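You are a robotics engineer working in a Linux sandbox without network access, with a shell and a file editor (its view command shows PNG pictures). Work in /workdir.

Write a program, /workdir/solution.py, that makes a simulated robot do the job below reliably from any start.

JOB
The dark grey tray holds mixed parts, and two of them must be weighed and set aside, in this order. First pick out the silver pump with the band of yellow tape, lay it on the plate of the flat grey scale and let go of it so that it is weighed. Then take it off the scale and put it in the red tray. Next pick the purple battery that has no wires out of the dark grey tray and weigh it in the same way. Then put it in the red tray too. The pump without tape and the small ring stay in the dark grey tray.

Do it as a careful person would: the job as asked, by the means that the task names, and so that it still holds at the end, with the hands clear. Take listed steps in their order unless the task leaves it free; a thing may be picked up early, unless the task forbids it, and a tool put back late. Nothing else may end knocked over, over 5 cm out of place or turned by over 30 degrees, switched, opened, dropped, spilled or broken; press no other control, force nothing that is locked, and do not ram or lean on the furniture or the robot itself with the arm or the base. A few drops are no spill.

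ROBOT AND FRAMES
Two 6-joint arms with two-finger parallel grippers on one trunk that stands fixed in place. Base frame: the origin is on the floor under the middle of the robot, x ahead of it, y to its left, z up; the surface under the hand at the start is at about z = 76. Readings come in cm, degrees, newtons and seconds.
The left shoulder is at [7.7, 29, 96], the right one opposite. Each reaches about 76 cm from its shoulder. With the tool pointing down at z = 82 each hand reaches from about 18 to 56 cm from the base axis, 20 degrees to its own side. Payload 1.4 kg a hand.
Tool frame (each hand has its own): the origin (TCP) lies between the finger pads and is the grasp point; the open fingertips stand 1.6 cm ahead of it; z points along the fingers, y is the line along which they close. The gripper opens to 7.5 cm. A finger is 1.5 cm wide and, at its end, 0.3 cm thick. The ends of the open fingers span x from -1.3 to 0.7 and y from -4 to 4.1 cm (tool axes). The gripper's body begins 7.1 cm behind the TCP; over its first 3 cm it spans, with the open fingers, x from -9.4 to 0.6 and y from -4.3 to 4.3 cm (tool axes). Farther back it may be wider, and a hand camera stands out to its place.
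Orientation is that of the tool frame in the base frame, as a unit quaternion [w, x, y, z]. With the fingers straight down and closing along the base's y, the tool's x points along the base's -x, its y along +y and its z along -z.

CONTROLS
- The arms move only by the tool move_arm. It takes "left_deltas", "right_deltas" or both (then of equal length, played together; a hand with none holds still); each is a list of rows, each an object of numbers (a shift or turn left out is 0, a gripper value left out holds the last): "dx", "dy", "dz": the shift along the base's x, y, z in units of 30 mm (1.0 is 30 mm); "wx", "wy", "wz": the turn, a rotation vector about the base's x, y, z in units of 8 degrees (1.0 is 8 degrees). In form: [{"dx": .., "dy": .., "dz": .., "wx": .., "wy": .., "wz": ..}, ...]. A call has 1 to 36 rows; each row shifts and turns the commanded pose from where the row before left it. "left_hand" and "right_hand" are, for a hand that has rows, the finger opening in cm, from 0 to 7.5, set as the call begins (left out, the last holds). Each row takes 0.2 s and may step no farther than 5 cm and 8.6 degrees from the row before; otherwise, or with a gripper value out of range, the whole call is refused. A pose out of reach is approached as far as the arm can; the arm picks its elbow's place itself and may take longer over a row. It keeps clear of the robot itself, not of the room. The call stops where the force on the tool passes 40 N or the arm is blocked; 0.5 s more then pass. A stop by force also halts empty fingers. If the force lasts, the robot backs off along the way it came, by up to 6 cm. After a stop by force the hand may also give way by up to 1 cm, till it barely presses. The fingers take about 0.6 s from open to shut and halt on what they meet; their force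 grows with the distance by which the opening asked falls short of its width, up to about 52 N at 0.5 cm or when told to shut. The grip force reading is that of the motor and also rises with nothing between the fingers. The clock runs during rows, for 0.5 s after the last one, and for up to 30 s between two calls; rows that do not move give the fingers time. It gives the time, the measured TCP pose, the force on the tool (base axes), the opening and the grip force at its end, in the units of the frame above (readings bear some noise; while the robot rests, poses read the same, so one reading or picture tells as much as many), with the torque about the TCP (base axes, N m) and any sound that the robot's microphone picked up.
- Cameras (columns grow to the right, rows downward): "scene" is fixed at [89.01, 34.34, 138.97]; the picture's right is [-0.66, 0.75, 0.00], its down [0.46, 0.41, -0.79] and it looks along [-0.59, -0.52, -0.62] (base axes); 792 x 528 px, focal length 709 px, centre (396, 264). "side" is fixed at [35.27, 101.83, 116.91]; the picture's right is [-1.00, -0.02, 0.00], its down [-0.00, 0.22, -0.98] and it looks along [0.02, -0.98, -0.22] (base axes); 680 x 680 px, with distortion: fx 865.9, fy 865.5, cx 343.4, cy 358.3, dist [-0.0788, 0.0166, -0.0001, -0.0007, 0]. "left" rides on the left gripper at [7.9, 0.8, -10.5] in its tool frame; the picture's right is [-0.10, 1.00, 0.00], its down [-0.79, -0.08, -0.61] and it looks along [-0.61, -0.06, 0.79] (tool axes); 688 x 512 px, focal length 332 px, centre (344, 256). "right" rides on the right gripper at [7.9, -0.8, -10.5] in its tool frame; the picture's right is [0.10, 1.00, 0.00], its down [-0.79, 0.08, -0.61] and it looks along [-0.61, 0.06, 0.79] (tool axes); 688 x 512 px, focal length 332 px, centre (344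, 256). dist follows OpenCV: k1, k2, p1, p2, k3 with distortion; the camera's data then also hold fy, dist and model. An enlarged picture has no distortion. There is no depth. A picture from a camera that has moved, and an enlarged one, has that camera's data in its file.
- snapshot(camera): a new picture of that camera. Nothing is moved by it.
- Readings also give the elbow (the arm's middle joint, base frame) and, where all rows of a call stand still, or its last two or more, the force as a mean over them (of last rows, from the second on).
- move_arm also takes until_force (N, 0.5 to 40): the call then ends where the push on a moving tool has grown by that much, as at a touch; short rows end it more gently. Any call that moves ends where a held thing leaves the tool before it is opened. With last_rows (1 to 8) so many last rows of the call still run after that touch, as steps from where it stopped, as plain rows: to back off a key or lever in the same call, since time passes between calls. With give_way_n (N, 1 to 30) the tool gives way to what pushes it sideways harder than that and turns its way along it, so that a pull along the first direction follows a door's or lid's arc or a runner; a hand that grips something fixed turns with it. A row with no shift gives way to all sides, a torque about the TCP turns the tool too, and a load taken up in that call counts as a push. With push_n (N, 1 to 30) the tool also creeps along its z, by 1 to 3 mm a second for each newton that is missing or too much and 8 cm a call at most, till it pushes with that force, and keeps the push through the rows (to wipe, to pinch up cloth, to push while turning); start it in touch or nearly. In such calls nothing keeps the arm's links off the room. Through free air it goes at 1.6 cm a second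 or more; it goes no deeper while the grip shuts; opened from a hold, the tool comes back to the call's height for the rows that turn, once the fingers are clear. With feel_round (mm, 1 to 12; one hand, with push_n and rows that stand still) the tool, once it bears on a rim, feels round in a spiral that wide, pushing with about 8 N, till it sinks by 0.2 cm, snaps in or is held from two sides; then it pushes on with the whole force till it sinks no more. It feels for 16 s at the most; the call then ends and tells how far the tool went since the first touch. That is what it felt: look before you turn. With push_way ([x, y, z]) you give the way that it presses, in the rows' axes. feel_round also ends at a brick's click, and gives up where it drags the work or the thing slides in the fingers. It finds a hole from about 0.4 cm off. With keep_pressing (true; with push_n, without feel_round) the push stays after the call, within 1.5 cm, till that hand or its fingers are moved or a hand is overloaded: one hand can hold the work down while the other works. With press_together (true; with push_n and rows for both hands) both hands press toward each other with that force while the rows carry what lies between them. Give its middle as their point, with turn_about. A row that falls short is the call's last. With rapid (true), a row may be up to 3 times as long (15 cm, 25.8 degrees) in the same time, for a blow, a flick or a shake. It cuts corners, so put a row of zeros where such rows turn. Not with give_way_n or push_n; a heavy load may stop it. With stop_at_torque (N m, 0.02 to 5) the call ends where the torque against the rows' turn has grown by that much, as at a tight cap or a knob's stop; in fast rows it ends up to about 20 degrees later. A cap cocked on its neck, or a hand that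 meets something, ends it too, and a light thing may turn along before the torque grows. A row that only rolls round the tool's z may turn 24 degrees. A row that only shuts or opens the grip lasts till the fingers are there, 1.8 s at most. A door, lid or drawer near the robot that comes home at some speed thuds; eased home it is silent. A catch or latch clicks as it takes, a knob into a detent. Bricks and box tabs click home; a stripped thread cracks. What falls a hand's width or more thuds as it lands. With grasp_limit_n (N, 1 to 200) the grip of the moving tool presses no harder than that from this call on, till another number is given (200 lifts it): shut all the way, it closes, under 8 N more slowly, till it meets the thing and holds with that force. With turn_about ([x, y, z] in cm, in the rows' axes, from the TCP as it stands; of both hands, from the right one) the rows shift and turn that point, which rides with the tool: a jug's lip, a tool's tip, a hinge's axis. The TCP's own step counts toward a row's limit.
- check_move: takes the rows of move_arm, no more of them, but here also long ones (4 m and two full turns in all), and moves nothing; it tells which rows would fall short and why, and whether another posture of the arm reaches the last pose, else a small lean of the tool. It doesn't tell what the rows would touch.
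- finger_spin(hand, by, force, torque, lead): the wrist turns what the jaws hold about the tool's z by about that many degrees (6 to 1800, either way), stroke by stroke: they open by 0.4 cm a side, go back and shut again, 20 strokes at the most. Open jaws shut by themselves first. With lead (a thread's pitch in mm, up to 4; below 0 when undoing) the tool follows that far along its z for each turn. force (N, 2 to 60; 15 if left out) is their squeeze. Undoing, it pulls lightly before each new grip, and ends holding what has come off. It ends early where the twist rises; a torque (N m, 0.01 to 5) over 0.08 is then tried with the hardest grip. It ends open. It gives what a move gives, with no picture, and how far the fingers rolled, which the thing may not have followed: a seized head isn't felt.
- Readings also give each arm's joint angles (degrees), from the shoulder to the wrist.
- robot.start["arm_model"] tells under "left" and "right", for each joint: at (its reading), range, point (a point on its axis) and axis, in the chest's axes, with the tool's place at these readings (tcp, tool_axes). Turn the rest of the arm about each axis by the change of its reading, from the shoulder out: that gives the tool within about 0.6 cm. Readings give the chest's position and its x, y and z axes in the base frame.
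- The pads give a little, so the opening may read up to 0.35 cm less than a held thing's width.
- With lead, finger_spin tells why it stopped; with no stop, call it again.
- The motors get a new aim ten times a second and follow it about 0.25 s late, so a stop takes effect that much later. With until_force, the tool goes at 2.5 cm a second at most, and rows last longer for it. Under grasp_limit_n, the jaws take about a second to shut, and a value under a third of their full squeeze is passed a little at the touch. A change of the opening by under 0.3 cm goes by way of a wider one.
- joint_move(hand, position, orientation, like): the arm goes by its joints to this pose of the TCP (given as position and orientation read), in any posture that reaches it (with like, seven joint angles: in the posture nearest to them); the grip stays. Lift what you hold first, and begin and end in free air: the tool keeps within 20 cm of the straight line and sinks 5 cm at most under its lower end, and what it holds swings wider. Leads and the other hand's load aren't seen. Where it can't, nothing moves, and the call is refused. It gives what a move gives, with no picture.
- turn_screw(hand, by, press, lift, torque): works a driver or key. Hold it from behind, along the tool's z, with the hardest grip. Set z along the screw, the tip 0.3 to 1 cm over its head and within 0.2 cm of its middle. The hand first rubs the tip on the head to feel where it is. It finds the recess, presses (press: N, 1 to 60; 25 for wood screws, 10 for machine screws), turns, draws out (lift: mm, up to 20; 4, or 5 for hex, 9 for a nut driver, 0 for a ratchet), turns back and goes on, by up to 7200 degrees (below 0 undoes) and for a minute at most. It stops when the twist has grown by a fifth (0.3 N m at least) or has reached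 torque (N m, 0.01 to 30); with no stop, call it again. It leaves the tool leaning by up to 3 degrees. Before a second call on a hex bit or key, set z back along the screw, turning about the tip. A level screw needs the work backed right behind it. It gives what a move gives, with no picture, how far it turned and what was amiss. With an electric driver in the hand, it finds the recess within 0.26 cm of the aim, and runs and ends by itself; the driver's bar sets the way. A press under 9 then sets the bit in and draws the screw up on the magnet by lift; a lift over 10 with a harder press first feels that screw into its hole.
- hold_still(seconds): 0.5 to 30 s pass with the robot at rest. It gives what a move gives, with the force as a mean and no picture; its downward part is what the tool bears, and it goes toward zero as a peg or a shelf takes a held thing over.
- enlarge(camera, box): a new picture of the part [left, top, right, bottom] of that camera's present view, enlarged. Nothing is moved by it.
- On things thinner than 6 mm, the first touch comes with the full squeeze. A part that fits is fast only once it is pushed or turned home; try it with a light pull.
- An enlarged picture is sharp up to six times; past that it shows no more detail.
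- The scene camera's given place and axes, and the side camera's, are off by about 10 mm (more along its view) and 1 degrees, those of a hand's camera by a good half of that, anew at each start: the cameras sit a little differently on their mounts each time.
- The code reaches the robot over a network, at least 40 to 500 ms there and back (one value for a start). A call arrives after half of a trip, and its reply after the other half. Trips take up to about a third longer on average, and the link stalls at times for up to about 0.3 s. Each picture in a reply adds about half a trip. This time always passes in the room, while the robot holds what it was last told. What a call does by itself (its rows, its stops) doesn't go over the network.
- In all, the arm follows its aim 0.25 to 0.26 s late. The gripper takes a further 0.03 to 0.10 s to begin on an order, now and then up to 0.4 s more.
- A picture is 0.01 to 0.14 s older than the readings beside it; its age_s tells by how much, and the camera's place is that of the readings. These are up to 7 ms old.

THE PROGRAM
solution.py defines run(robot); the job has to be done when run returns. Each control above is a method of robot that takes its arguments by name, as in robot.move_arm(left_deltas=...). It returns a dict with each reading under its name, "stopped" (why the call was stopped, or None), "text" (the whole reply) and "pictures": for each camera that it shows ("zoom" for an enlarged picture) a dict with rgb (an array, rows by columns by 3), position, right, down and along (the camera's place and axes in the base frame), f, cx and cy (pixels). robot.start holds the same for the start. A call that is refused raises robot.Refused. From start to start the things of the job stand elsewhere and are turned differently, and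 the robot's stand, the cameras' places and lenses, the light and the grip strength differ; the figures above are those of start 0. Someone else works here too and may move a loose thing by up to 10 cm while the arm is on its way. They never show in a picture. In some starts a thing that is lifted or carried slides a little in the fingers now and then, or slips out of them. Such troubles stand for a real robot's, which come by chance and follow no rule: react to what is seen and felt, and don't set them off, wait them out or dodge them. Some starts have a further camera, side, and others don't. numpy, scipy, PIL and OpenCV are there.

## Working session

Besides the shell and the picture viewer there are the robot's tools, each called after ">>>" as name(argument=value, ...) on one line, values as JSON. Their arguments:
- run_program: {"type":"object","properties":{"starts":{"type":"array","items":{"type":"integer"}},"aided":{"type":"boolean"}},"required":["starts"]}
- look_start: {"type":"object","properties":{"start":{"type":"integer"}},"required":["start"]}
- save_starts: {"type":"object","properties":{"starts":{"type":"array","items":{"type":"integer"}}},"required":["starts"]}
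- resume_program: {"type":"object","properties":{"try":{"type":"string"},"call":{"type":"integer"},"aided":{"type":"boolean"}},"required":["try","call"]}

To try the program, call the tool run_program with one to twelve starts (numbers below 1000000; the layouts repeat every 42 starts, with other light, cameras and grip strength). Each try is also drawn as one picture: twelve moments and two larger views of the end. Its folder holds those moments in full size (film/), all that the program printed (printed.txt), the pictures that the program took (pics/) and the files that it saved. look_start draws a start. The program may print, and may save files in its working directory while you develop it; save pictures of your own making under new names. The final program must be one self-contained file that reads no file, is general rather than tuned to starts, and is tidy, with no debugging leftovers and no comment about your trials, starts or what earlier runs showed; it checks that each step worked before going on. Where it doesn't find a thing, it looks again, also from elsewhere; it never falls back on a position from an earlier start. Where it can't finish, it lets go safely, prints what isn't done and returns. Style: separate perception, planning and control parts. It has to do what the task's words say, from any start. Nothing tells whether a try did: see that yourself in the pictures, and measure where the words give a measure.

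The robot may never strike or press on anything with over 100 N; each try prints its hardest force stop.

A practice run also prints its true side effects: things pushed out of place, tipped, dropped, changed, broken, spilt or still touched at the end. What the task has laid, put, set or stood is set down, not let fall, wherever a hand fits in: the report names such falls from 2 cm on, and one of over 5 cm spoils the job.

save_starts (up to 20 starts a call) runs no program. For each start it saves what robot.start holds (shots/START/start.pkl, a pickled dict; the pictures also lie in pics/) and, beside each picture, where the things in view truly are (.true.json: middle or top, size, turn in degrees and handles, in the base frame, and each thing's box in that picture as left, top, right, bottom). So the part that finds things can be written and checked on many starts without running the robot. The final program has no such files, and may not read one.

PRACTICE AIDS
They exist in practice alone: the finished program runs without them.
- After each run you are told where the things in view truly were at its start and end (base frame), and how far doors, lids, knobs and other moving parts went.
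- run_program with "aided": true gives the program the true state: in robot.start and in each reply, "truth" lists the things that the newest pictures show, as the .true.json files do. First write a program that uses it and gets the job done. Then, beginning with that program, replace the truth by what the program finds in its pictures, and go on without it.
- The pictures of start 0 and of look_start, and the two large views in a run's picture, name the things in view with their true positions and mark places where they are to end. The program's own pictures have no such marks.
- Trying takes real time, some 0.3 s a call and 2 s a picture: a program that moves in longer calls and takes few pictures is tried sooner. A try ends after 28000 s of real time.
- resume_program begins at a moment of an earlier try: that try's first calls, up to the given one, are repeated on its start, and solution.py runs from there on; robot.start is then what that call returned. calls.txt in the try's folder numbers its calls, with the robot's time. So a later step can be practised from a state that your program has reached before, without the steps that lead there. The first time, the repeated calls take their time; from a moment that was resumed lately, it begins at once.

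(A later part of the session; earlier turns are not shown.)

```bash
cd /workdir; sed -n 931,1340p solution.py
```

```text
    return pinch(clearance, enough) + 3 * ramp(-clearance, -0.25, 0)


def body_cost(tools):
    """The cost of the camera or the gripper's body coming near the bench or the robot's own beam."""
    camera = apply(tools, CAMERA_IN_TOOL)[..., 0, :]
    body = apply(tools, grid([0.6, -9.4], [-5, 5], [-6]))
    lowest = np.minimum(camera[..., 2] - CAMERA_RADIUS, body[..., 2].min(-1)) - BENCH_Z
    off_beam = signed_distance(camera[..., 0] - BEAM_FRONT, camera[..., 2] - BEAM_TOP) - CAMERA_RADIUS
    return np.where((off_beam < 1) | (lowest < 3), np.inf, 0.1 * pinch(lowest, 6) + 0.1 * pinch(off_beam, 4))


def clutter_distance(points, holder, clutter):
    """How near the low ones among some points come to the clutter in or on a holder, seen from above."""
    if not len(clutter):
        return 3.0
    local = apply(inv(holder.place), points)
    near = cKDTree(clutter).query(local[..., :2], distance_upper_bound=3)[0]
    return np.where(local[..., 2] < holder.floor + 2.6, near, 3).min(-1)


def lift_way(tool):
    """The step that raises the tool by 1 cm without moving it across its fingers."""
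    way = UP - tool[2, 1] * tool[:3, 1]
    return way / way[2]


def hold_poses(part, yaw, offset, pitch, roll=0.0, deeper=0.0):
    """Tool poses in a lying part's frame, with the fingers as deep as the floor allows at that roll.

    With a yaw of 90 or 270 the fingers close on the part's ends, and stay above its nozzle.
    """
    pitched, rolled = np.radians(pitch), np.radians(np.abs(roll))
    upright_depth = 0.2 * part.radius + 0.33 + deeper
    depth = np.maximum((upright_depth - (part.radius + 0.4) * np.sin(rolled)) / np.cos(rolled), 0.16)
    beyond = (depth - FINGER[0, 2] * np.sin(pitched)) / np.cos(pitched)
    beyond = np.where(yaw % 180 * part.nozzle > 0, -NOZZLE_RADIUS, beyond)
    lean = flat_pose(offset, 0, 0, 0) @ spin(1, -pitch)
    return spin(2, yaw) @ lean @ DOWN @ flat_pose(0, 0, beyond - FINGERTIP, 0)


class Planner:
    """Chooses views, grasps and spots by their cost in reach and clearance."""

    def __init__(self, hands, scene):
        self.hands, self.scene = hands, scene

    def view(self, point, distance, side, way, in_use):
        """The hand and the tool pose for a look at a point, preferably along `way` and from `side` degrees round."""
        pitch, swing, above, stretch = grid(np.arange(-15, 41, 5), np.arange(-60, 61, 20), [8, 13, 18],
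                                            [1, 1.15, 1.3]).T
        sight = np.c_[0 * above, -np.sin(np.radians(above)), np.cos(np.radians(above))]
        choices = []
        for hand in self.hands:
            bearing = np.degrees(np.arctan2(*(point - hand.arm.base)[1::-1]))
            tools = shifted(spin(2, bearing + swing) @ spin(1, -pitch) @ DOWN, point)
            tools = tools @ pose(position=-apply(hand.eye.mount, (distance * stretch)[:, None] * sight))
            ray = unit(point - apply(tools, CAMERA_IN_TOOL)[:, 0])
            cost = (hand.strain(tools) + 6 * (1 - ray @ way) + (stretch - 1) + 0.01 * np.abs(above - 18)
                    + 0.01 * np.abs(swing - side) + 0.4 * (hand is not in_use)
                    + np.where(tools[:, 2, 3] < BENCH_Z + 10.5, np.inf, 0))
            if hand.load or not in_use.load:
                choices.append((cost.min(), hand, tools[cost.argmin()]))
        cost, hand, tool = min(choices, key=lambda choice: choice[0])
        return (hand, tool) if np.isfinite(cost) else (None, None)

    def clearance(self, points, part, holder):
        """How far points lie from everything but the part itself."""
        distances = [each.distance(apply(inv(each.place), points), each is holder) for each in self.scene.fixtures
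                     if each.place is not None and (each is not holder or isinstance(each, Tray))]
        distances += [other.distance(apply(inv(other.place), points)) for other in self.scene.parts
                      if other is not part and other.holder is holder]
        return np.min(distances + [np.full(points.shape[:-1], 9.0)], 0)

    def finger_costs(self, tools, hold, part, holder, gaps, clutter=()):
        """The cost of each finger standing open by each of the gaps, by finger and gap."""
        costs = []
        for side in (1, -1):
            for gap in gaps:
                points = apply(tools @ flat_pose(0, side * (part.grip_half(hold) + gap), 0, 0), finger_skin(side))
                cost = touch(self.clearance(points, part, holder).min(-1), 0.75) + 0.55 * pinch(gap, 0.7)
                costs.append(cost + 0.7 * touch(clutter_distance(points, holder, clutter), 0.8))
        return np.reshape(costs, (2, len(gaps)) + tools.shape[:-2])

    def camera_cost(self, tools, part):
        """The cost of the hand's camera coming near a tray or the scale."""
        return touch(self.clearance(apply(tools, CAMERA_IN_TOOL)[..., 0, :], part, Bench) - CAMERA_RADIUS, 1.2)

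    def sight_cost(self, tools, part):
        """The cost of a tray's wall hiding the part from the hand's camera."""
        cost = 0.0
        for tray in (self.scene.source, self.scene.target):
            middle = (inv(tray.place) @ part.place)[:3, 3]
            sight = apply(inv(tray.place) @ tools, CAMERA_IN_TOOL)[:, 0] - middle
            at_rim = middle + sight * (tray.height - middle[2]) / np.maximum(sight[:, 2:], 0.5)
            outside = (np.abs(at_rim[:, :2]) - tray.half).max(1)
            cost = cost + (ramp(outside, -0.5, 2.5) if tray is part.holder else 2 * ramp(-outside, -1, 0.5))
        return cost

    def widest_opening(self, hand, part):
        """How far the fingers can open round a part before they come near something else."""
        half = part.grip_half(hand.hold)
        fingers = np.vstack([finger_skin(side) + [0, side * half, 0] for side in (1, -1)])
        room = self.clearance(apply(hand.place, fingers), part, part.holder).min()
        return 2 * (half + np.clip(0.6 * room, 0, 0.3 / max(abs(hand.place[2, 1]), 0.2)))

    def spots(self, part, goal):
        """The places where the part can lie on the goal, and their costs."""
        x, y, yaw = grid(np.arange(-4.8, 4.9, 1.2), np.arange(-4.8, 4.9, 1.2), np.arange(0, 360, 15)).T
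        middle = goal.plate_middle if isinstance(goal, Scale) else np.zeros(2)
        local = flat_pose(middle[0] + x, middle[1] + y, goal.floor + part.radius, yaw)
        ends = apply(local, part.axis_points())
        if isinstance(goal, Scale):
            margin = (goal.plate_half - np.abs(ends[..., :2] - middle)).min((1, 2)) - part.radius
            cost = np.where(margin < 1.6 * part.radius, np.inf, 0.05 * pinch(margin, 4))
        else:
            margin = self.clearance(apply(goal.place, ends), part, goal).min(1) - part.radius
            cost = np.where(margin < 0.5, np.inf, 0.25 * pinch(margin, 1.8))
            if part is not self.scene.parts[-1]:
                cost = cost + 0.3 * (1 - ramp(np.abs(ends[..., 1].mean(1)), 0, 1.2)) + 0.2 * np.abs(local[:, 1, 0])
        return goal.place @ local[np.isfinite(cost)], cost[np.isfinite(cost)]

    def layings(self, hand, part, goal, hold, spots):
        """The tool poses that lay a held part on the spots with some roll, and their costs, by spot and roll."""
        rolls = np.array([0, -8, 8, -16, 16])
        tools = spots[:, None] @ spin(0, rolls) @ hold
        cost = np.maximum(hand.strain(tools), hand.strain(shifted(tools, 6 * UP))) + (rolls / 16) ** 2 * 0.7
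        if isinstance(goal, Tray):
            near = np.isfinite(cost)
            fingers = self.finger_costs(tools[near], hold, part, goal, [0.3])
            cost[near] += fingers.sum((0, 1)) + self.camera_cost(tools[near], part)
        return tools, cost

    def later_costs(self, part, goal, spots):
        """For each spot on the scale, the cost of going on from there to the red tray."""
        least = np.full(len(spots), 9.0)
        if goal is self.scene.scale:
            last_spots, last_costs = self.spots(part, self.scene.target)
            for hand in self.hands:
                for yaw, pitch in grid(YAWS[::2], PITCHES[1::2]):
                    hold = hold_poses(part, yaw, 0, pitch)
                    onward = self.layings(hand, part, self.scene.target, hold, last_spots)[1] + last_costs[:, None]
                    cost = np.maximum(hand.strain(spots @ hold), hand.strain(shifted(spots @ hold, 6 * UP)))
                    least = np.minimum(least, cost + 0.4 * (pitch / 35) ** 2 + onward.min(initial=np.inf))
        return least - least.min(initial=9.0)

    def grasp(self, part, goal, lean, clutter, misses):
        """The best grasp for taking the part to the goal, or None. `misses` are tool poses tried in vain."""
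        yaw, pitch, step, roll = grid(YAWS, PITCHES, np.arange(-4, 5), np.linspace(-lean, lean, 7)).T
        by_ends = yaw % 180 > 0
        offset = step * np.where(by_ends, 0.1, 0.18 * part.half)
        holds = hold_poses(part, yaw, offset, pitch, roll)
        tools = part.place @ spin(0, roll) @ holds
        fingers = self.finger_costs(tools, holds, part, part.holder, FINGER_GAPS, clutter)
        pairs = fingers[0][:, None] + fingers[1] + 1.5 * np.subtract.outer(FINGER_GAPS, FINGER_GAPS)[..., None] ** 2
        comfort = (pairs.min((0, 1)) + self.sight_cost(tools, part) + self.camera_cost(tools, part)
                   + np.where(by_ends, 3 + 3 * offset ** 2, 0.25 * offset ** 2)
                   + 0.4 * (pitch / 35) ** 2 + 0.5 * (roll / EASY_LEAN) ** 2)
        for miss in misses:
            comfort += np.exp(-((difference(tools, miss) / [2, 2, 2, 30, 30, 30]) ** 2).sum(-1))
        care = 3 if part.holder is self.scene.source else 1
        spots, spot_costs = self.spots(part, goal)
        spot_costs = spot_costs + self.later_costs(part, goal, spots)
        choices = []
        for hand in self.hands:
            cost = care * (comfort + hand.strain(tools) / 2 + hand.strain(shifted(tools, 6 * UP)) / 2)
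            for kind in grid(YAWS, PITCHES):
                alike = (yaw == kind[0]) & (pitch == kind[1])
                if np.isfinite(cost[alike]).any():
                    onward = self.layings(hand, part, goal, hold_poses(part, kind[0], 0, kind[1]), spots)[1]
                    cost[alike] += (onward + spot_costs[:, None]).min(initial=np.inf)
            choices.append((cost.min(), hand, cost.argmin()))
        cost, hand, k = min(choices, key=lambda choice: choice[0])
        if not np.isfinite(cost):
            return None
        gaps = grid(FINGER_GAPS, FINGER_GAPS)[pairs[..., k].argmin()]
        approach = spin(0, roll[k]) @ holds[k] @ flat_pose(0, (gaps[0] - gaps[1]) / 2, 0, 0)
        return Grasp(hand, holds[k], approach, 2 * part.grip_half(holds[k]) + gaps.sum())

    def regrasp(self, part, home, angle, clutter):
        """A grasp, and the pose in its tray to lay a pump down in, that turn it back by the angle or by some of it.

        The fingers lean one way to take it and the other way to lay it on one of its flats, near its home.
        """
        tray, left = part.holder, np.arange(0, abs(angle) + part.flat / 3, part.flat)
        yaw, pitch, offset, share, aside, left = grid(YAWS[::2], PITCHES, [-0.8, 0, 0.8], np.linspace(0.2, 0.8, 5),
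                                                      np.linspace(0, 1, 5), left).T
        step = angle - np.sign(angle) * left
        first, last = -share * step, (1 - share) * step
        lean = np.maximum(np.abs(first), np.abs(last))
        holds = hold_poses(part, yaw, offset, pitch, lean, deeper=0.3)
        spots = shifted(home, -np.outer(aside, np.clip(home[:3, 3] @ home[:3, 1], -3, 3) * home[:3, 1])) @ spin(0, last)
        stages = [part.place @ spin(0, first) @ holds, tray.place @ spots @ holds]
        is_useless = (left > 0) & (np.abs(step) < part.flat / 3)
        cost = np.where(is_useless | (lean > TURNING_LEAN), np.inf, left / part.flat + (lean / TURNING_LEAN) ** 2)
        for tools in stages:
            fingers = self.finger_costs(tools, holds, part, tray, [0.5], clutter)
            room = fingers.sum((0, 1)) + self.camera_cost(tools, part)
            cost += np.where(room > 2, np.inf, room) + self.sight_cost(tools, part) / 2 + 0.25 * offset ** 2
        costs = np.array([cost + sum(hand.strain(tools) for tools in stages) + hand.strain(shifted(stages[0], 6 * UP))
                          for hand in self.hands])
        which, k = np.unravel_index(costs.argmin(), costs.shape)
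        if not np.isfinite(costs.min()):
            return None, None
        return Grasp(self.hands[which], holds[k], spin(0, first[k]) @ holds[k], 2 * part.radius + 1.0), spots[k]

    def escape(self, hand, clutter):
        """The level shift along the finger pads that takes a gripped part clear of its neighbours."""
        part, steps = hand.load, np.linspace(-1.6, 1.6, 9)
        shifts = np.outer(steps, unit(np.cross(hand.place[:3, 1], UP)))
        skin = part.skin(np.linspace(-part.half, part.half + part.nozzle, 12), [-90, 0, 90])
        body = apply(shifted(part.place, shifts), skin)
        fingers = self.finger_costs(shifted(hand.place, shifts), hand.hold, part, part.holder, [0], clutter)
        cost = (pinch(self.clearance(body, part, part.holder).min(-1), 1.0) + fingers.sum((0, 1))
                + 0.5 * pinch(clutter_distance(body, part.holder, clutter), 2.4))
        return shifts[np.argmin(cost + 0.1 * np.abs(steps))]

    def laying(self, hand, part, goal):
        """The part's pose in the goal's frame on laying it there, level if the arm allows it; or None."""
        spots, spot_costs = self.spots(part, goal)
        spot_costs = spot_costs + self.later_costs(part, goal, spots)
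        for tilt in (0, 7, -7, 14, -14):
            tilted = shifted(spots @ spin(1, tilt), part.half * abs(np.sin(np.radians(tilt))) * UP)
            tools, cost = self.layings(hand, part, goal, hand.hold, tilted)
            cost = cost + spot_costs[:, None] + 0.002 * norm(difference(tools, hand.place)[..., 3:], axis=-1)
            if np.isfinite(cost).any():
                return inv(goal.place) @ tools[np.unravel_index(cost.argmin(), cost.shape)] @ inv(hand.hold)
        return None


# ======================================================================================================
# Control
# ======================================================================================================

ROW_UNITS = np.array([3.0, 3.0, 3.0, 8.0, 8.0, 8.0])
MOST_ROWS = 36
TRAVEL_LEVEL = BENCH_Z + 10.5
CARRY_LEVEL = BENCH_Z + 6.5
GRIP_FORCE = 35.0
SETTLING_TIME = 2.5
ATTEMPTS = 10
SIDES = (0, 40, -40)
SURVEY_POINTS = [(47, -24), (47, 8), (30, 34), (33, -32), (55, -34), (46, 30), (33, 0), (57, -4), (42, -44)]


class Setback(Exception):
    """A step didn't work, and may be tried anew."""


class Shortfall(Setback):
    """The arm didn't get all the way."""


class Stuck(Exception):
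    """The job can't go on."""


class Scene:
    """What is known about the things of the job."""

    def __init__(self):
        self.source, self.scale, self.target = Tray('dark grey tray', 'grey'), Scale(), Tray('red tray', 'red')
        self.fixtures = [self.source, self.scale, self.target]
        self.parts = [Part('taped pump', 'yellow', 1.2, 3.04, 0.12, (-2.5, -0.28), (-2.5, -0.28, 2.16), 2.96),
                      Part('bare battery', 'purple', 0.72, 2.48, 0.06, (-2.48, 2.48))]
        self.bystander = BarePump()


class Hand:
    """One arm with its gripper and camera. Targets are true poses; the eye tells how the readings differ."""

    def __init__(self, robot, name):
        self.robot, self.name = robot, name
        start = robot.start
        self.arm = Arm(start['arm_model'][name], pose(np.transpose(start['chest axes']), start['chest position']))
        self._note(start)
        self.command = self.read
        self.first_picture = Picture(start['pictures'][name])
        self.eye = Eye(self.read, self.first_picture)
        self.load = self.hold = None

    def _note(self, reply):
        w, x, y, z = reply[self.name + '_orientation']
        self.read = pose(Rotation.from_quat([x, y, z, w]).as_matrix(), reply[self.name + '_position'])
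        self.width = reply[self.name + '_gripper_width']

    @property
    def place(self):
        return corrected(self.read, self.eye.error)

    def aim(self, targets):
        """The readings that go with true poses."""
        return corrected(targets, -self.eye.error)

    def strain(self, targets):
        return self.arm.strain(self.aim(targets)) + body_cost(targets)

    def snapshot(self):
        return Picture(self.robot.snapshot(camera=self.name)['pictures'][self.name])

    def enlarge(self, box):
        return Picture(self.robot.enlarge(camera=self.name, box=box)['pictures']['zoom'])

    def look(self):
        """A new picture, without the gripper and what it holds."""
        picture = self.eye.past_gripper(self.snapshot(), self.width)
        if self.load:
            return picture.masked(picture.cover(inv(self.hold @ self.eye.mount), self.load.lumps(), 8))
        return picture

    def follow(self, commands, opening=None, **options):
        """Plays commanded poses, one to a row."""
        if opening is not None:
            options[self.name + '_hand'] = float(min(opening, WIDE_OPEN))
        commands = np.array([self.command, *self.arm.drawn_in(np.array([*commands, commands[-1]]))])
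        rows = [dict(zip(('dx', 'dy', 'dz', 'wx', 'wy', 'wz'), row.tolist()))
                for row in difference(commands[1:], commands[:-1]) / ROW_UNITS]
        for first in range(0, len(rows), MOST_ROWS):
            reply = self.robot.move_arm(**{self.name + '_deltas': rows[first:first + MOST_ROWS]}, **options)
            self._note(reply)
            if reply['stopped']:
                self.command = self.read
                raise Setback(reply['stopped'])
            if 'out of reach' in reply['text']:
                self.command = self.read
                raise Shortfall('the arm fell short')
        self.command = commands[-1]

    def travel(self, target, opening=None, level=TRAVEL_LEVEL):
        """A long move through free air."""
        self.follow(self.arm.path(self.command, self.aim(target), level, 2.2 if self.load else 3.2), opening)

    def nudge(self, target, stride=1.0):
        """A short, straight move by what still lacks, which makes up for the joints' sag and play."""
        change = difference(target, self.place)
        length = max(norm(change[:3]), norm(change[3:]) / 3)
        start = self.arm.taut(self.command, self.read, change / max(length, 1))
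        self.follow(corrected(start, np.outer(np.linspace(0, 1, int(length / stride) + 2), change)))

    def sink(self, target, tolerance):
        """Goes down by ever smaller steps, since the joints move in jerks and must not overshoot."""
        for _ in range(30):
            lack, lag, across = (target - self.place)[:3, 3], (self.read - self.command)[:3, 3], target[:3, 1]
            is_blocked = lag[2] > 1.55 or norm(lag[:2]) > 1.8
            if -lack[2] < tolerance + 0.25 * is_blocked:
                break
            if is_blocked:
                raise Setback('the fingers met something')
            step = np.clip(0.45 * (-lack[2] - 0.15), 0.07, 0.6)
            self.follow([shifted(self.command, 0.35 * (lack @ across) * across - step * lift_way(target))])

    def ease(self):
        """Takes most of the push off the joints, so that none of them slips on later."""
        self.follow([corrected(self.read, 0.3 * difference(self.command, self.read))])

    def lift_off(self):
        """Raises the tool just clear of the floor, without ever pressing on it."""
        height = self.place[2, 3] + 0.5
        for _ in range(10):
            self.follow([self.arm.raised(self.command, 0.35)])
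            if self.place[2, 3] > height:
                break

    def rise(self, height):
        """Up till the TCP is this high. Open fingers first leave along their length."""
        if not self.load and self.place[2, 3] < height - 3:
            self.nudge(shifted(self.place, 2 * lift_way(self.place)), 0.5)
        if self.place[2, 3] < height - 0.5:
            self.nudge(shifted(self.place, (height - self.place[2, 3]) * UP))

    def touch_down(self, target):
        """Goes down till something holds the hand back, and eases off. Gives the height over the target."""
        self.nudge(shifted(target, 0.4 * UP))
        free = self.read[2, 3] - self.command[2, 3]
        for _ in range(9):
            before = self.read[2, 3]
            self.follow([shifted(self.command, -0.3 * UP)])
            height, pressed = self.place[2, 3] - target[2, 3], self.read[2, 3] - self.command[2, 3] - free
            if before - self.read[2, 3] < 0.12 and pressed > 0.4 + ramp(height, 0.4, 0.9):
                self.follow([shifted(self.command, pressed * UP)])
                break
        return height

    def set_fingers(self, opening):
        self.follow([self.command] * 5, opening, grasp_limit_n=GRIP_FORCE)

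    def underside(self):
        """The height of the lowest point of the part that is held."""
        return apply(self.place @ inv(self.hold), self.load.axis_points())[:, 2].min() - self.load.radius

    def park(self):
        side = np.sign(self.arm.base[1])
        self.travel(shifted(DOWN, [27, 41 * side, 98]), None if self.load else WIDE_OPEN)


class Job:
    """The steps of the job, each with its checks."""

    def __init__(self, robot):
        self.robot, self.scene = robot, Scene()
        self.hands = [Hand(robot, 'left'), Hand(robot, 'right')]
        self.hand = self.hands[1]
        self.planner, self.misses = Planner(self.hands, self.scene), []
        self.open_steps = [(part, goal) for part in self.scene.parts for goal in (self.scene.scale, self.scene.target)]

    def work(self):
        self.get_ready()
        home = self.note_bystander()
        while self.open_steps:
            self.deliver(*self.open_steps[0])
```

```bash
cd /workdir; sed -n 1341,1733p solution.py
```

```text
            self.open_steps, self.misses = self.open_steps[1:], []
        for part in self.scene.parts[:-1]:
            self.open_steps = [(part, self.scene.target)]
            if not self.rests_on(part, self.scene.target):
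                self.deliver(part, self.scene.target)
            self.open_steps = []
        if home:
            self.restore_bystander(*home)

    def use(self, hand):
        """Only one hand at a time is over the work."""
        if hand is not self.hand:
            self.hand.park()
            self.hand = hand

    # ---- looking ----

    def get_ready(self):
        """Moves both hands aside, calibrates their cameras and finds the trays and the scale."""
        for hand in self.hands:
            hand.park()
            pictures = [hand.first_picture, hand.snapshot()]
            hand.eye.calibrate(pictures)
            for picture in pictures:
                self.discover(hand.eye, hand.eye.past_gripper(picture, WIDE_OPEN))
        for fixture in reversed(self.scene.fixtures):
            self.find(fixture)

    def discover(self, eye, picture):
        """Looks in a picture for the fixtures that haven't been seen yet."""
        for fixture in self.scene.fixtures:
            if fixture.place is None:
                eye.detect(picture, fixture)

    def look_at(self, point, distance, side=0, way=-UP):
        """A picture of a point on the bench, or None if no hand can take one."""
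        hand, tool = self.planner.view(np.r_[point[:2], BENCH_Z + 1], distance, side, way, self.hand)
        if hand is None:
            return None
        self.use(hand)
        with suppress(Shortfall):
            hand.travel(tool, None if hand.load else WIDE_OPEN)
        return hand.look()

    def inspect(self, fixture, side=0):
        """A picture with the fixture in its middle, or None if the fixture isn't about where it was."""
        for _ in range(3):
            before = fixture.place[:3, 3]
            picture = self.look_at(before, fixture.viewing_distance, side)
            if picture is None or not self.hand.eye.detect(picture, fixture, strict=True):
                return None
            if norm(fixture.place[:3, 3] - before) < 4:
                return picture
        return None

    def find(self, fixture, side=0):
        """Looks for a fixture where it was last seen, and then all over the bench; gives a near picture."""
        points = SURVEY_POINTS * 2
        if fixture.place is not None:
            for swing in SIDES:
                if picture := self.inspect(fixture, side + swing):
                    return picture
            points = [*(fixture.place[:2, 3] + grid([-7, 7], [-8, 8])), *points]
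        for k, point in enumerate(points):
            picture = self.look_at(point, 37, side if k < len(SURVEY_POINTS) else side + 40)
            if picture and self.hand.eye.detect(picture, fixture) and (picture := self.inspect(fixture, side)):
                return picture
        raise Stuck(f'the {fixture.name} was not found')

    def look_over(self, holder, point, side):
        """A near picture of a fixture, or of a point on the bench."""
        if holder is not Bench:
            return self.find(holder, side)
        picture = self.look_at(point, Tray.viewing_distance, side)
        for fixture in self.scene.fixtures if picture else []:
            self.hand.eye.track(picture, fixture)
        return picture

    def locate(self, part):
        """Looks for a part where it should be, then from other sides and round about; gives a near picture."""
        holder = part.holder or self.scene.source
        expected = (part if part.holder else holder).place[:2, 3]
        looks = [(holder, expected, side) for side in SIDES]
        looks += [(Bench, expected + offset, 0) for offset in grid([-8, 8], [-9, 9])]
        looks += [(fixture, fixture.place[:2, 3], 0) for fixture in self.scene.fixtures]
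        looks += [(Bench, point, 0) for point in SURVEY_POINTS]
        followed = []
        while looks:
            holder, point, side = looks.pop(0)
            picture = self.look_over(holder, point, side)
            sightings = self.hand.eye.detect_part(picture, part, self.scene.fixtures + [Bench]) if picture else []
            for each in sightings:
                if each.holder is holder and (holder is not Bench or norm(each.point - point) < 6):
                    part.holder, part.local = each.holder, each.local
                    return picture
            leads = [each for each in sightings if all(norm(each.point - old) > 3 for old in followed)]
            if leads:
                lead = min(leads, key=lambda each: norm(each.point - expected))
                followed.append(lead.point)
                looks[:0] = [(lead.holder, lead.point, side) for side in SIDES]
        raise Stuck(f'the {part.name} was not found')

    def rests_on(self, part, goal):
        """Whether the part is seen to lie still on the goal for a while, with the hands off it."""
        for _ in range(4):
            self.locate(part)
            if part.holder is not goal or not goal.bears(part):
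                return False
            before = part.place[:3, 3]
            self.robot.hold_still(seconds=SETTLING_TIME)
            seen = self.hand.eye.track_part(self.hand.look(), part, self.scene.fixtures)
            if seen and norm(part.place[:3, 3] - before) < 0.3:
                return True
        return False

    # ---- picking ----

    def deliver(self, part, goal):
        """Takes a part from wherever it lies and lays it on the goal, till it is seen to rest there.

        A part that has been laid there is left alone. One that has fallen there gets two tries at being laid anew.
        """
        for _ in range(ATTEMPTS):
            try:
                self.recover()
                if self.hand.load:
                    self.lay(part, goal)
                elif part.holder is not goal or not goal.bears(part) or len(self.misses) == 1:
                    self.lay(part, self.pick(part, goal))
                if self.rests_on(part, goal):
                    return
            except Setback as setback:
                print(f'Trying anew with the {part.name}: {setback}')
        raise Stuck(f'the {part.name} could not be brought to the {goal.name}')

    def pick(self, part, goal):
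        """Lifts the part. Gives where to take it: to the goal, or first to the scale if no grasp goes all the way."""
        picture = self.locate(part)
        clutter = self.hand.eye.clutter(picture, part)
        for goal, lean in ((goal, EASY_LEAN), (self.scene.scale, EASY_LEAN), (self.scene.scale, part.most_lean)):
            if grasp := self.planner.grasp(part, goal, lean, clutter, self.misses):
                break
        else:
            raise Setback('no grasp is within reach')
        self.grip(part, grasp)
        hand = self.hand
        gripped, escape = hand.place, self.planner.escape(hand, clutter)
        hand.lift_off()
        hand.nudge(shifted(gripped, escape + 1.4 * UP), 0.4)
        self.lift()
        return goal

    def grip(self, part, grasp):
        self.misses.append(part.place @ grasp.approach)
        self.use(grasp.hand)
        hand = self.hand
        self.approach(part, grasp)
        hand.sink(part.place @ grasp.approach, 0.08)
        hand.ease()
        hand.set_fingers(0)
        if abs(hand.width - 2 * part.grip_half(grasp.hold)) > 0.5:
            hand.set_fingers(grasp.opening)
            raise Setback('the fingers missed it')
        hand.load, hand.hold, self.misses = part, grasp.hold, []

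    def approach(self, part, grasp):
        """Brings the open fingers down to just over the part, looking at it anew at every stage."""
        hand, holder = self.hand, part.holder
        rim = 2 * part.radius if isinstance(holder, Scale) else Tray.height - holder.floor
        nearest = min(self.scene.fixtures, key=lambda each: norm(each.place[:3, 3] - part.place[:3, 3]))
        anchor = nearest if holder is Bench else holder

        def target(height=None):
            tool = part.place @ grasp.approach
            return shifted(tool, (height or hand.place[2, 3] - tool[2, 3]) * lift_way(tool))

        def look(from_above=None):
            picture, on_anchor = hand.look(), inv(anchor.place) @ part.place
            anchored, is_low = hand.eye.track(picture, anchor), from_above is not None
            part.local = inv(holder.place) @ anchor.place @ on_anchor
            if not hand.eye.track_part(picture, part, self.scene.fixtures, anchored, may_be_hidden=is_low):
                raise Setback('it is not where it was')
            if is_low and apart(part.place, from_above)[0] > 1.5:
                raise Setback('it is moving away')
            return part.place

        hand.travel(target(rim + 3.5), grasp.opening)
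        first_seen = look()
        for height, tolerance in ((rim + 0.8, 0.3), (1.8 * part.radius + 0.3, 0.16), (0.7, 0.12)):
            if height > 1:
                hand.nudge(target(height))
            else:
                hand.sink(target(height), 0.15)
            look(first_seen)
            for _ in range(3):
                along, across = np.abs((inv(hand.place) @ target())[:2, 3])
                if across > tolerance or along > 3 * tolerance:
                    hand.nudge(target())
                    look(first_seen)

    def lift(self):
        """Raises the held part till all of it is above the trays' rims."""
        hand = self.hand
        hand.rise(CARRY_LEVEL + hand.place[2, 3] - hand.underside())
        self.check_load()
        hand.rise(CARRY_LEVEL + hand.place[2, 3] - hand.underside())

    def check_load(self):
        """Makes sure that the part is still held, and sees how it sits in the fingers."""
        hand = self.hand
        if hand.width < EMPTY_WIDTH:
            raise Setback('it slipped out')
        hand.hold = hand.eye.held_part(hand.snapshot(), hand.load, hand.hold)

    # ---- laying ----

    def carry(self, part, goal):
        """Takes the held part over a free spot of the goal. Gives that spot, in the goal's frame."""
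        hand = self.hand
        for _ in range(4):
            spot = self.planner.laying(hand, part, goal)
            if spot is None:
                self.put_back()
                raise Setback(f'the {goal.name} is out of reach')
            above = shifted(goal.place @ spot @ hand.hold, (CARRY_LEVEL - BENCH_Z - goal.floor) * UP)
            hand.travel(above, level=above[2, 3])
            self.check_load()
            picture = hand.look()
            if not hand.eye.track(picture, goal):
                self.find(goal)
            elif not any(self.has_moved(picture, other) for other in self.scene.parts
                         if other is not part and other.holder is goal):
                return spot
        raise Setback(f'the {goal.name} is not as it was')

    def has_moved(self, picture, part):
        """Whether the picture shows a part at another place in its holder; if so, that place is noted."""
        for each in self.hand.eye.detect_part(picture, part, [part.holder, Bench])[:1]:
            if each.holder is part.holder and norm(each.point - part.place[:2, 3]) > 0.8:
                part.local = each.local
                return True
        return False

    def lay(self, part, goal):
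        hand, spot = self.hand, self.carry(part, goal)

        def target(height):
            return shifted(goal.place @ spot @ hand.hold, height * UP)

        for stage, height in enumerate((4.6, 2.0) if isinstance(goal, Tray) else (2.0,)):
            hand.nudge(target(height))
            self.check_load()
            if not hand.eye.track(hand.look(), goal) and stage == 0:
                raise Setback(f'the {goal.name} is not where it was')
        if hand.touch_down(target(0)) > 1.2:
            raise Setback('it met something on the way down')
        self.release(goal)

    def put_back(self):
        """Lays the held part down where it was taken from."""
        hand, part = self.hand, self.hand.load
        tool = part.place @ hand.hold
        above = shifted(tool, (CARRY_LEVEL - BENCH_Z - part.holder.floor) * UP)
        hand.travel(above, level=above[2, 3])
        hand.nudge(shifted(tool, 2 * UP))
        hand.touch_down(tool)
        self.release(part.holder)

    def release(self, holder):
        """Opens the fingers a little, then as far as there is room, and leaves upward."""
        hand, part = self.hand, self.hand.load
        self.unload(holder)
        hand.set_fingers(max(hand.width, 2 * part.grip_half(hand.hold)) + 0.5)
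        opening = self.planner.widest_opening(hand, part)
        if opening > hand.width + 0.35:
            hand.set_fingers(opening)
        hand.rise(TRAVEL_LEVEL)

    def unload(self, holder):
        """Notes that the part that was held now lies under the hand."""
        hand, part = self.hand, self.hand.load
        part.holder, hand.load = holder, None
        part.local = levelled(inv(holder.place) @ hand.place @ inv(hand.hold), holder.floor + part.radius)

    # ---- the pump that is to stay as it is ----

    def see_bystander(self):
        """Finds the bare pump in the dark tray, and gives the picture."""
        scene = self.scene
        for side in SIDES:
            picture = self.find(scene.source, side)
            if self.hand.eye.sweep(picture, scene.bystander, scene.source, scene.parts):
                return picture
        raise Setback('it was not found')

    def note_bystander(self):
        """The bare pump's place in its tray and its roll, before anything is touched; or None."""
        self.locate(self.scene.parts[0])
        with suppress(Setback):
            pump = self.scene.bystander
            self.see_bystander()
            return pump.local, self.measure_roll(pump)
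        return None

    def restore_bystander(self, home, home_roll):
        """A jolt sets the bare pump rolling. If that has happened, it is turned back to how it lay."""
        pump = self.scene.bystander
        with suppress(Setback):
            self.see_bystander()
            distance, heading = apart(pump.local, home)
            if distance < 0.35 and heading < 15:
                return
        for _ in range(ATTEMPTS + int(180 / pump.flat)):
            try:
                self.recover()
                if self.hand.load:
                    self.put_back()
                picture = self.see_bystander()
                clutter, (distance, heading) = self.hand.eye.clutter(picture, pump), apart(pump.local, home)
                angle = (home_roll - self.measure_roll(pump) + 180) % 360 - 180
                if np.hypot(angle, heading) < 20 and distance < 4:
                    return
                self.turn_back(pump, home, angle, clutter)
            except Setback as setback:
                print(f'Trying anew with the {pump.name}: {setback}')
        raise Stuck(f'the {pump.name} could not be turned back to how it lay')

    def measure_roll(self, pump):
        """How far a pump has rolled about its axis, from close looks from both sides."""
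        scores = []
        for side in (1, -1):
            way = unit(pump.place[:3, :3] @ [0.5, 0.35 * side, -1])
            picture = self.look_at(pump.place[:3, 3], Tray.viewing_distance, 30 * side, way)
            if picture and self.hand.eye.track(picture, pump.holder):
                close = self.hand.enlarge(self.hand.eye.box_round(picture, pump))
                scores.append(self.hand.eye.roll_scores(close, pump))
        if not scores:
            raise Setback('it could not be seen closely')
        return ROLLS[sum(scores).argmax()]

    def turn_back(self, pump, home, angle, clutter):
        """Turns a pump about its axis by the angle or by some of it, without taking it out of its tray."""
        tray = pump.holder
        grasp, spot = self.planner.regrasp(pump, home, angle, clutter)
        if grasp is None:
            raise Stuck(f'the {pump.name} has rolled, and there is no room to turn it back')
        self.grip(pump, grasp)
        hand = self.hand
        hand.lift_off()
        hand.nudge(shifted(hand.place, 0.6 * UP))
        for height in (1.1, 0.9):
            hand.nudge(shifted(tray.place @ spot @ hand.hold, height * UP))
            hand.eye.track(hand.look(), tray)
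        self.check_load()
        hand.touch_down(tray.place @ spot @ hand.hold)
        self.release(tray)

    # ---- after a setback, and at the end ----

    def recover(self):
        """Brings the hand into free air, and notes where a part that slipped out has gone."""
        hand = self.hand
        if hand.load:
            hand.set_fingers(0)
            if hand.width < EMPTY_WIDTH:
                self.unload(Bench)
        if hand.load:
            self.lift()
        else:
            hand.rise(TRAVEL_LEVEL)

    def finish(self):
        """Sets down whatever is still held, takes the hand clear and tells what isn't done."""
        for _ in range(3):
            try:
                self.recover()
                if self.hand.load:
                    self.put_back()
                self.hand.park()
                break
            except (Setback, self.robot.Refused) as reason:
                print(f'Trouble on the way out: {reason}')
        for part, goal in self.open_steps:
            print(f'Not done: bringing the {part.name} to the {goal.name}.')


def run(robot):
    job = Job(robot)
    try:
        job.work()
    except Exception as reason:  # whatever stops the job, the hands must still let go safely
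        print(f'Stopping: {reason}')
    job.finish()
```

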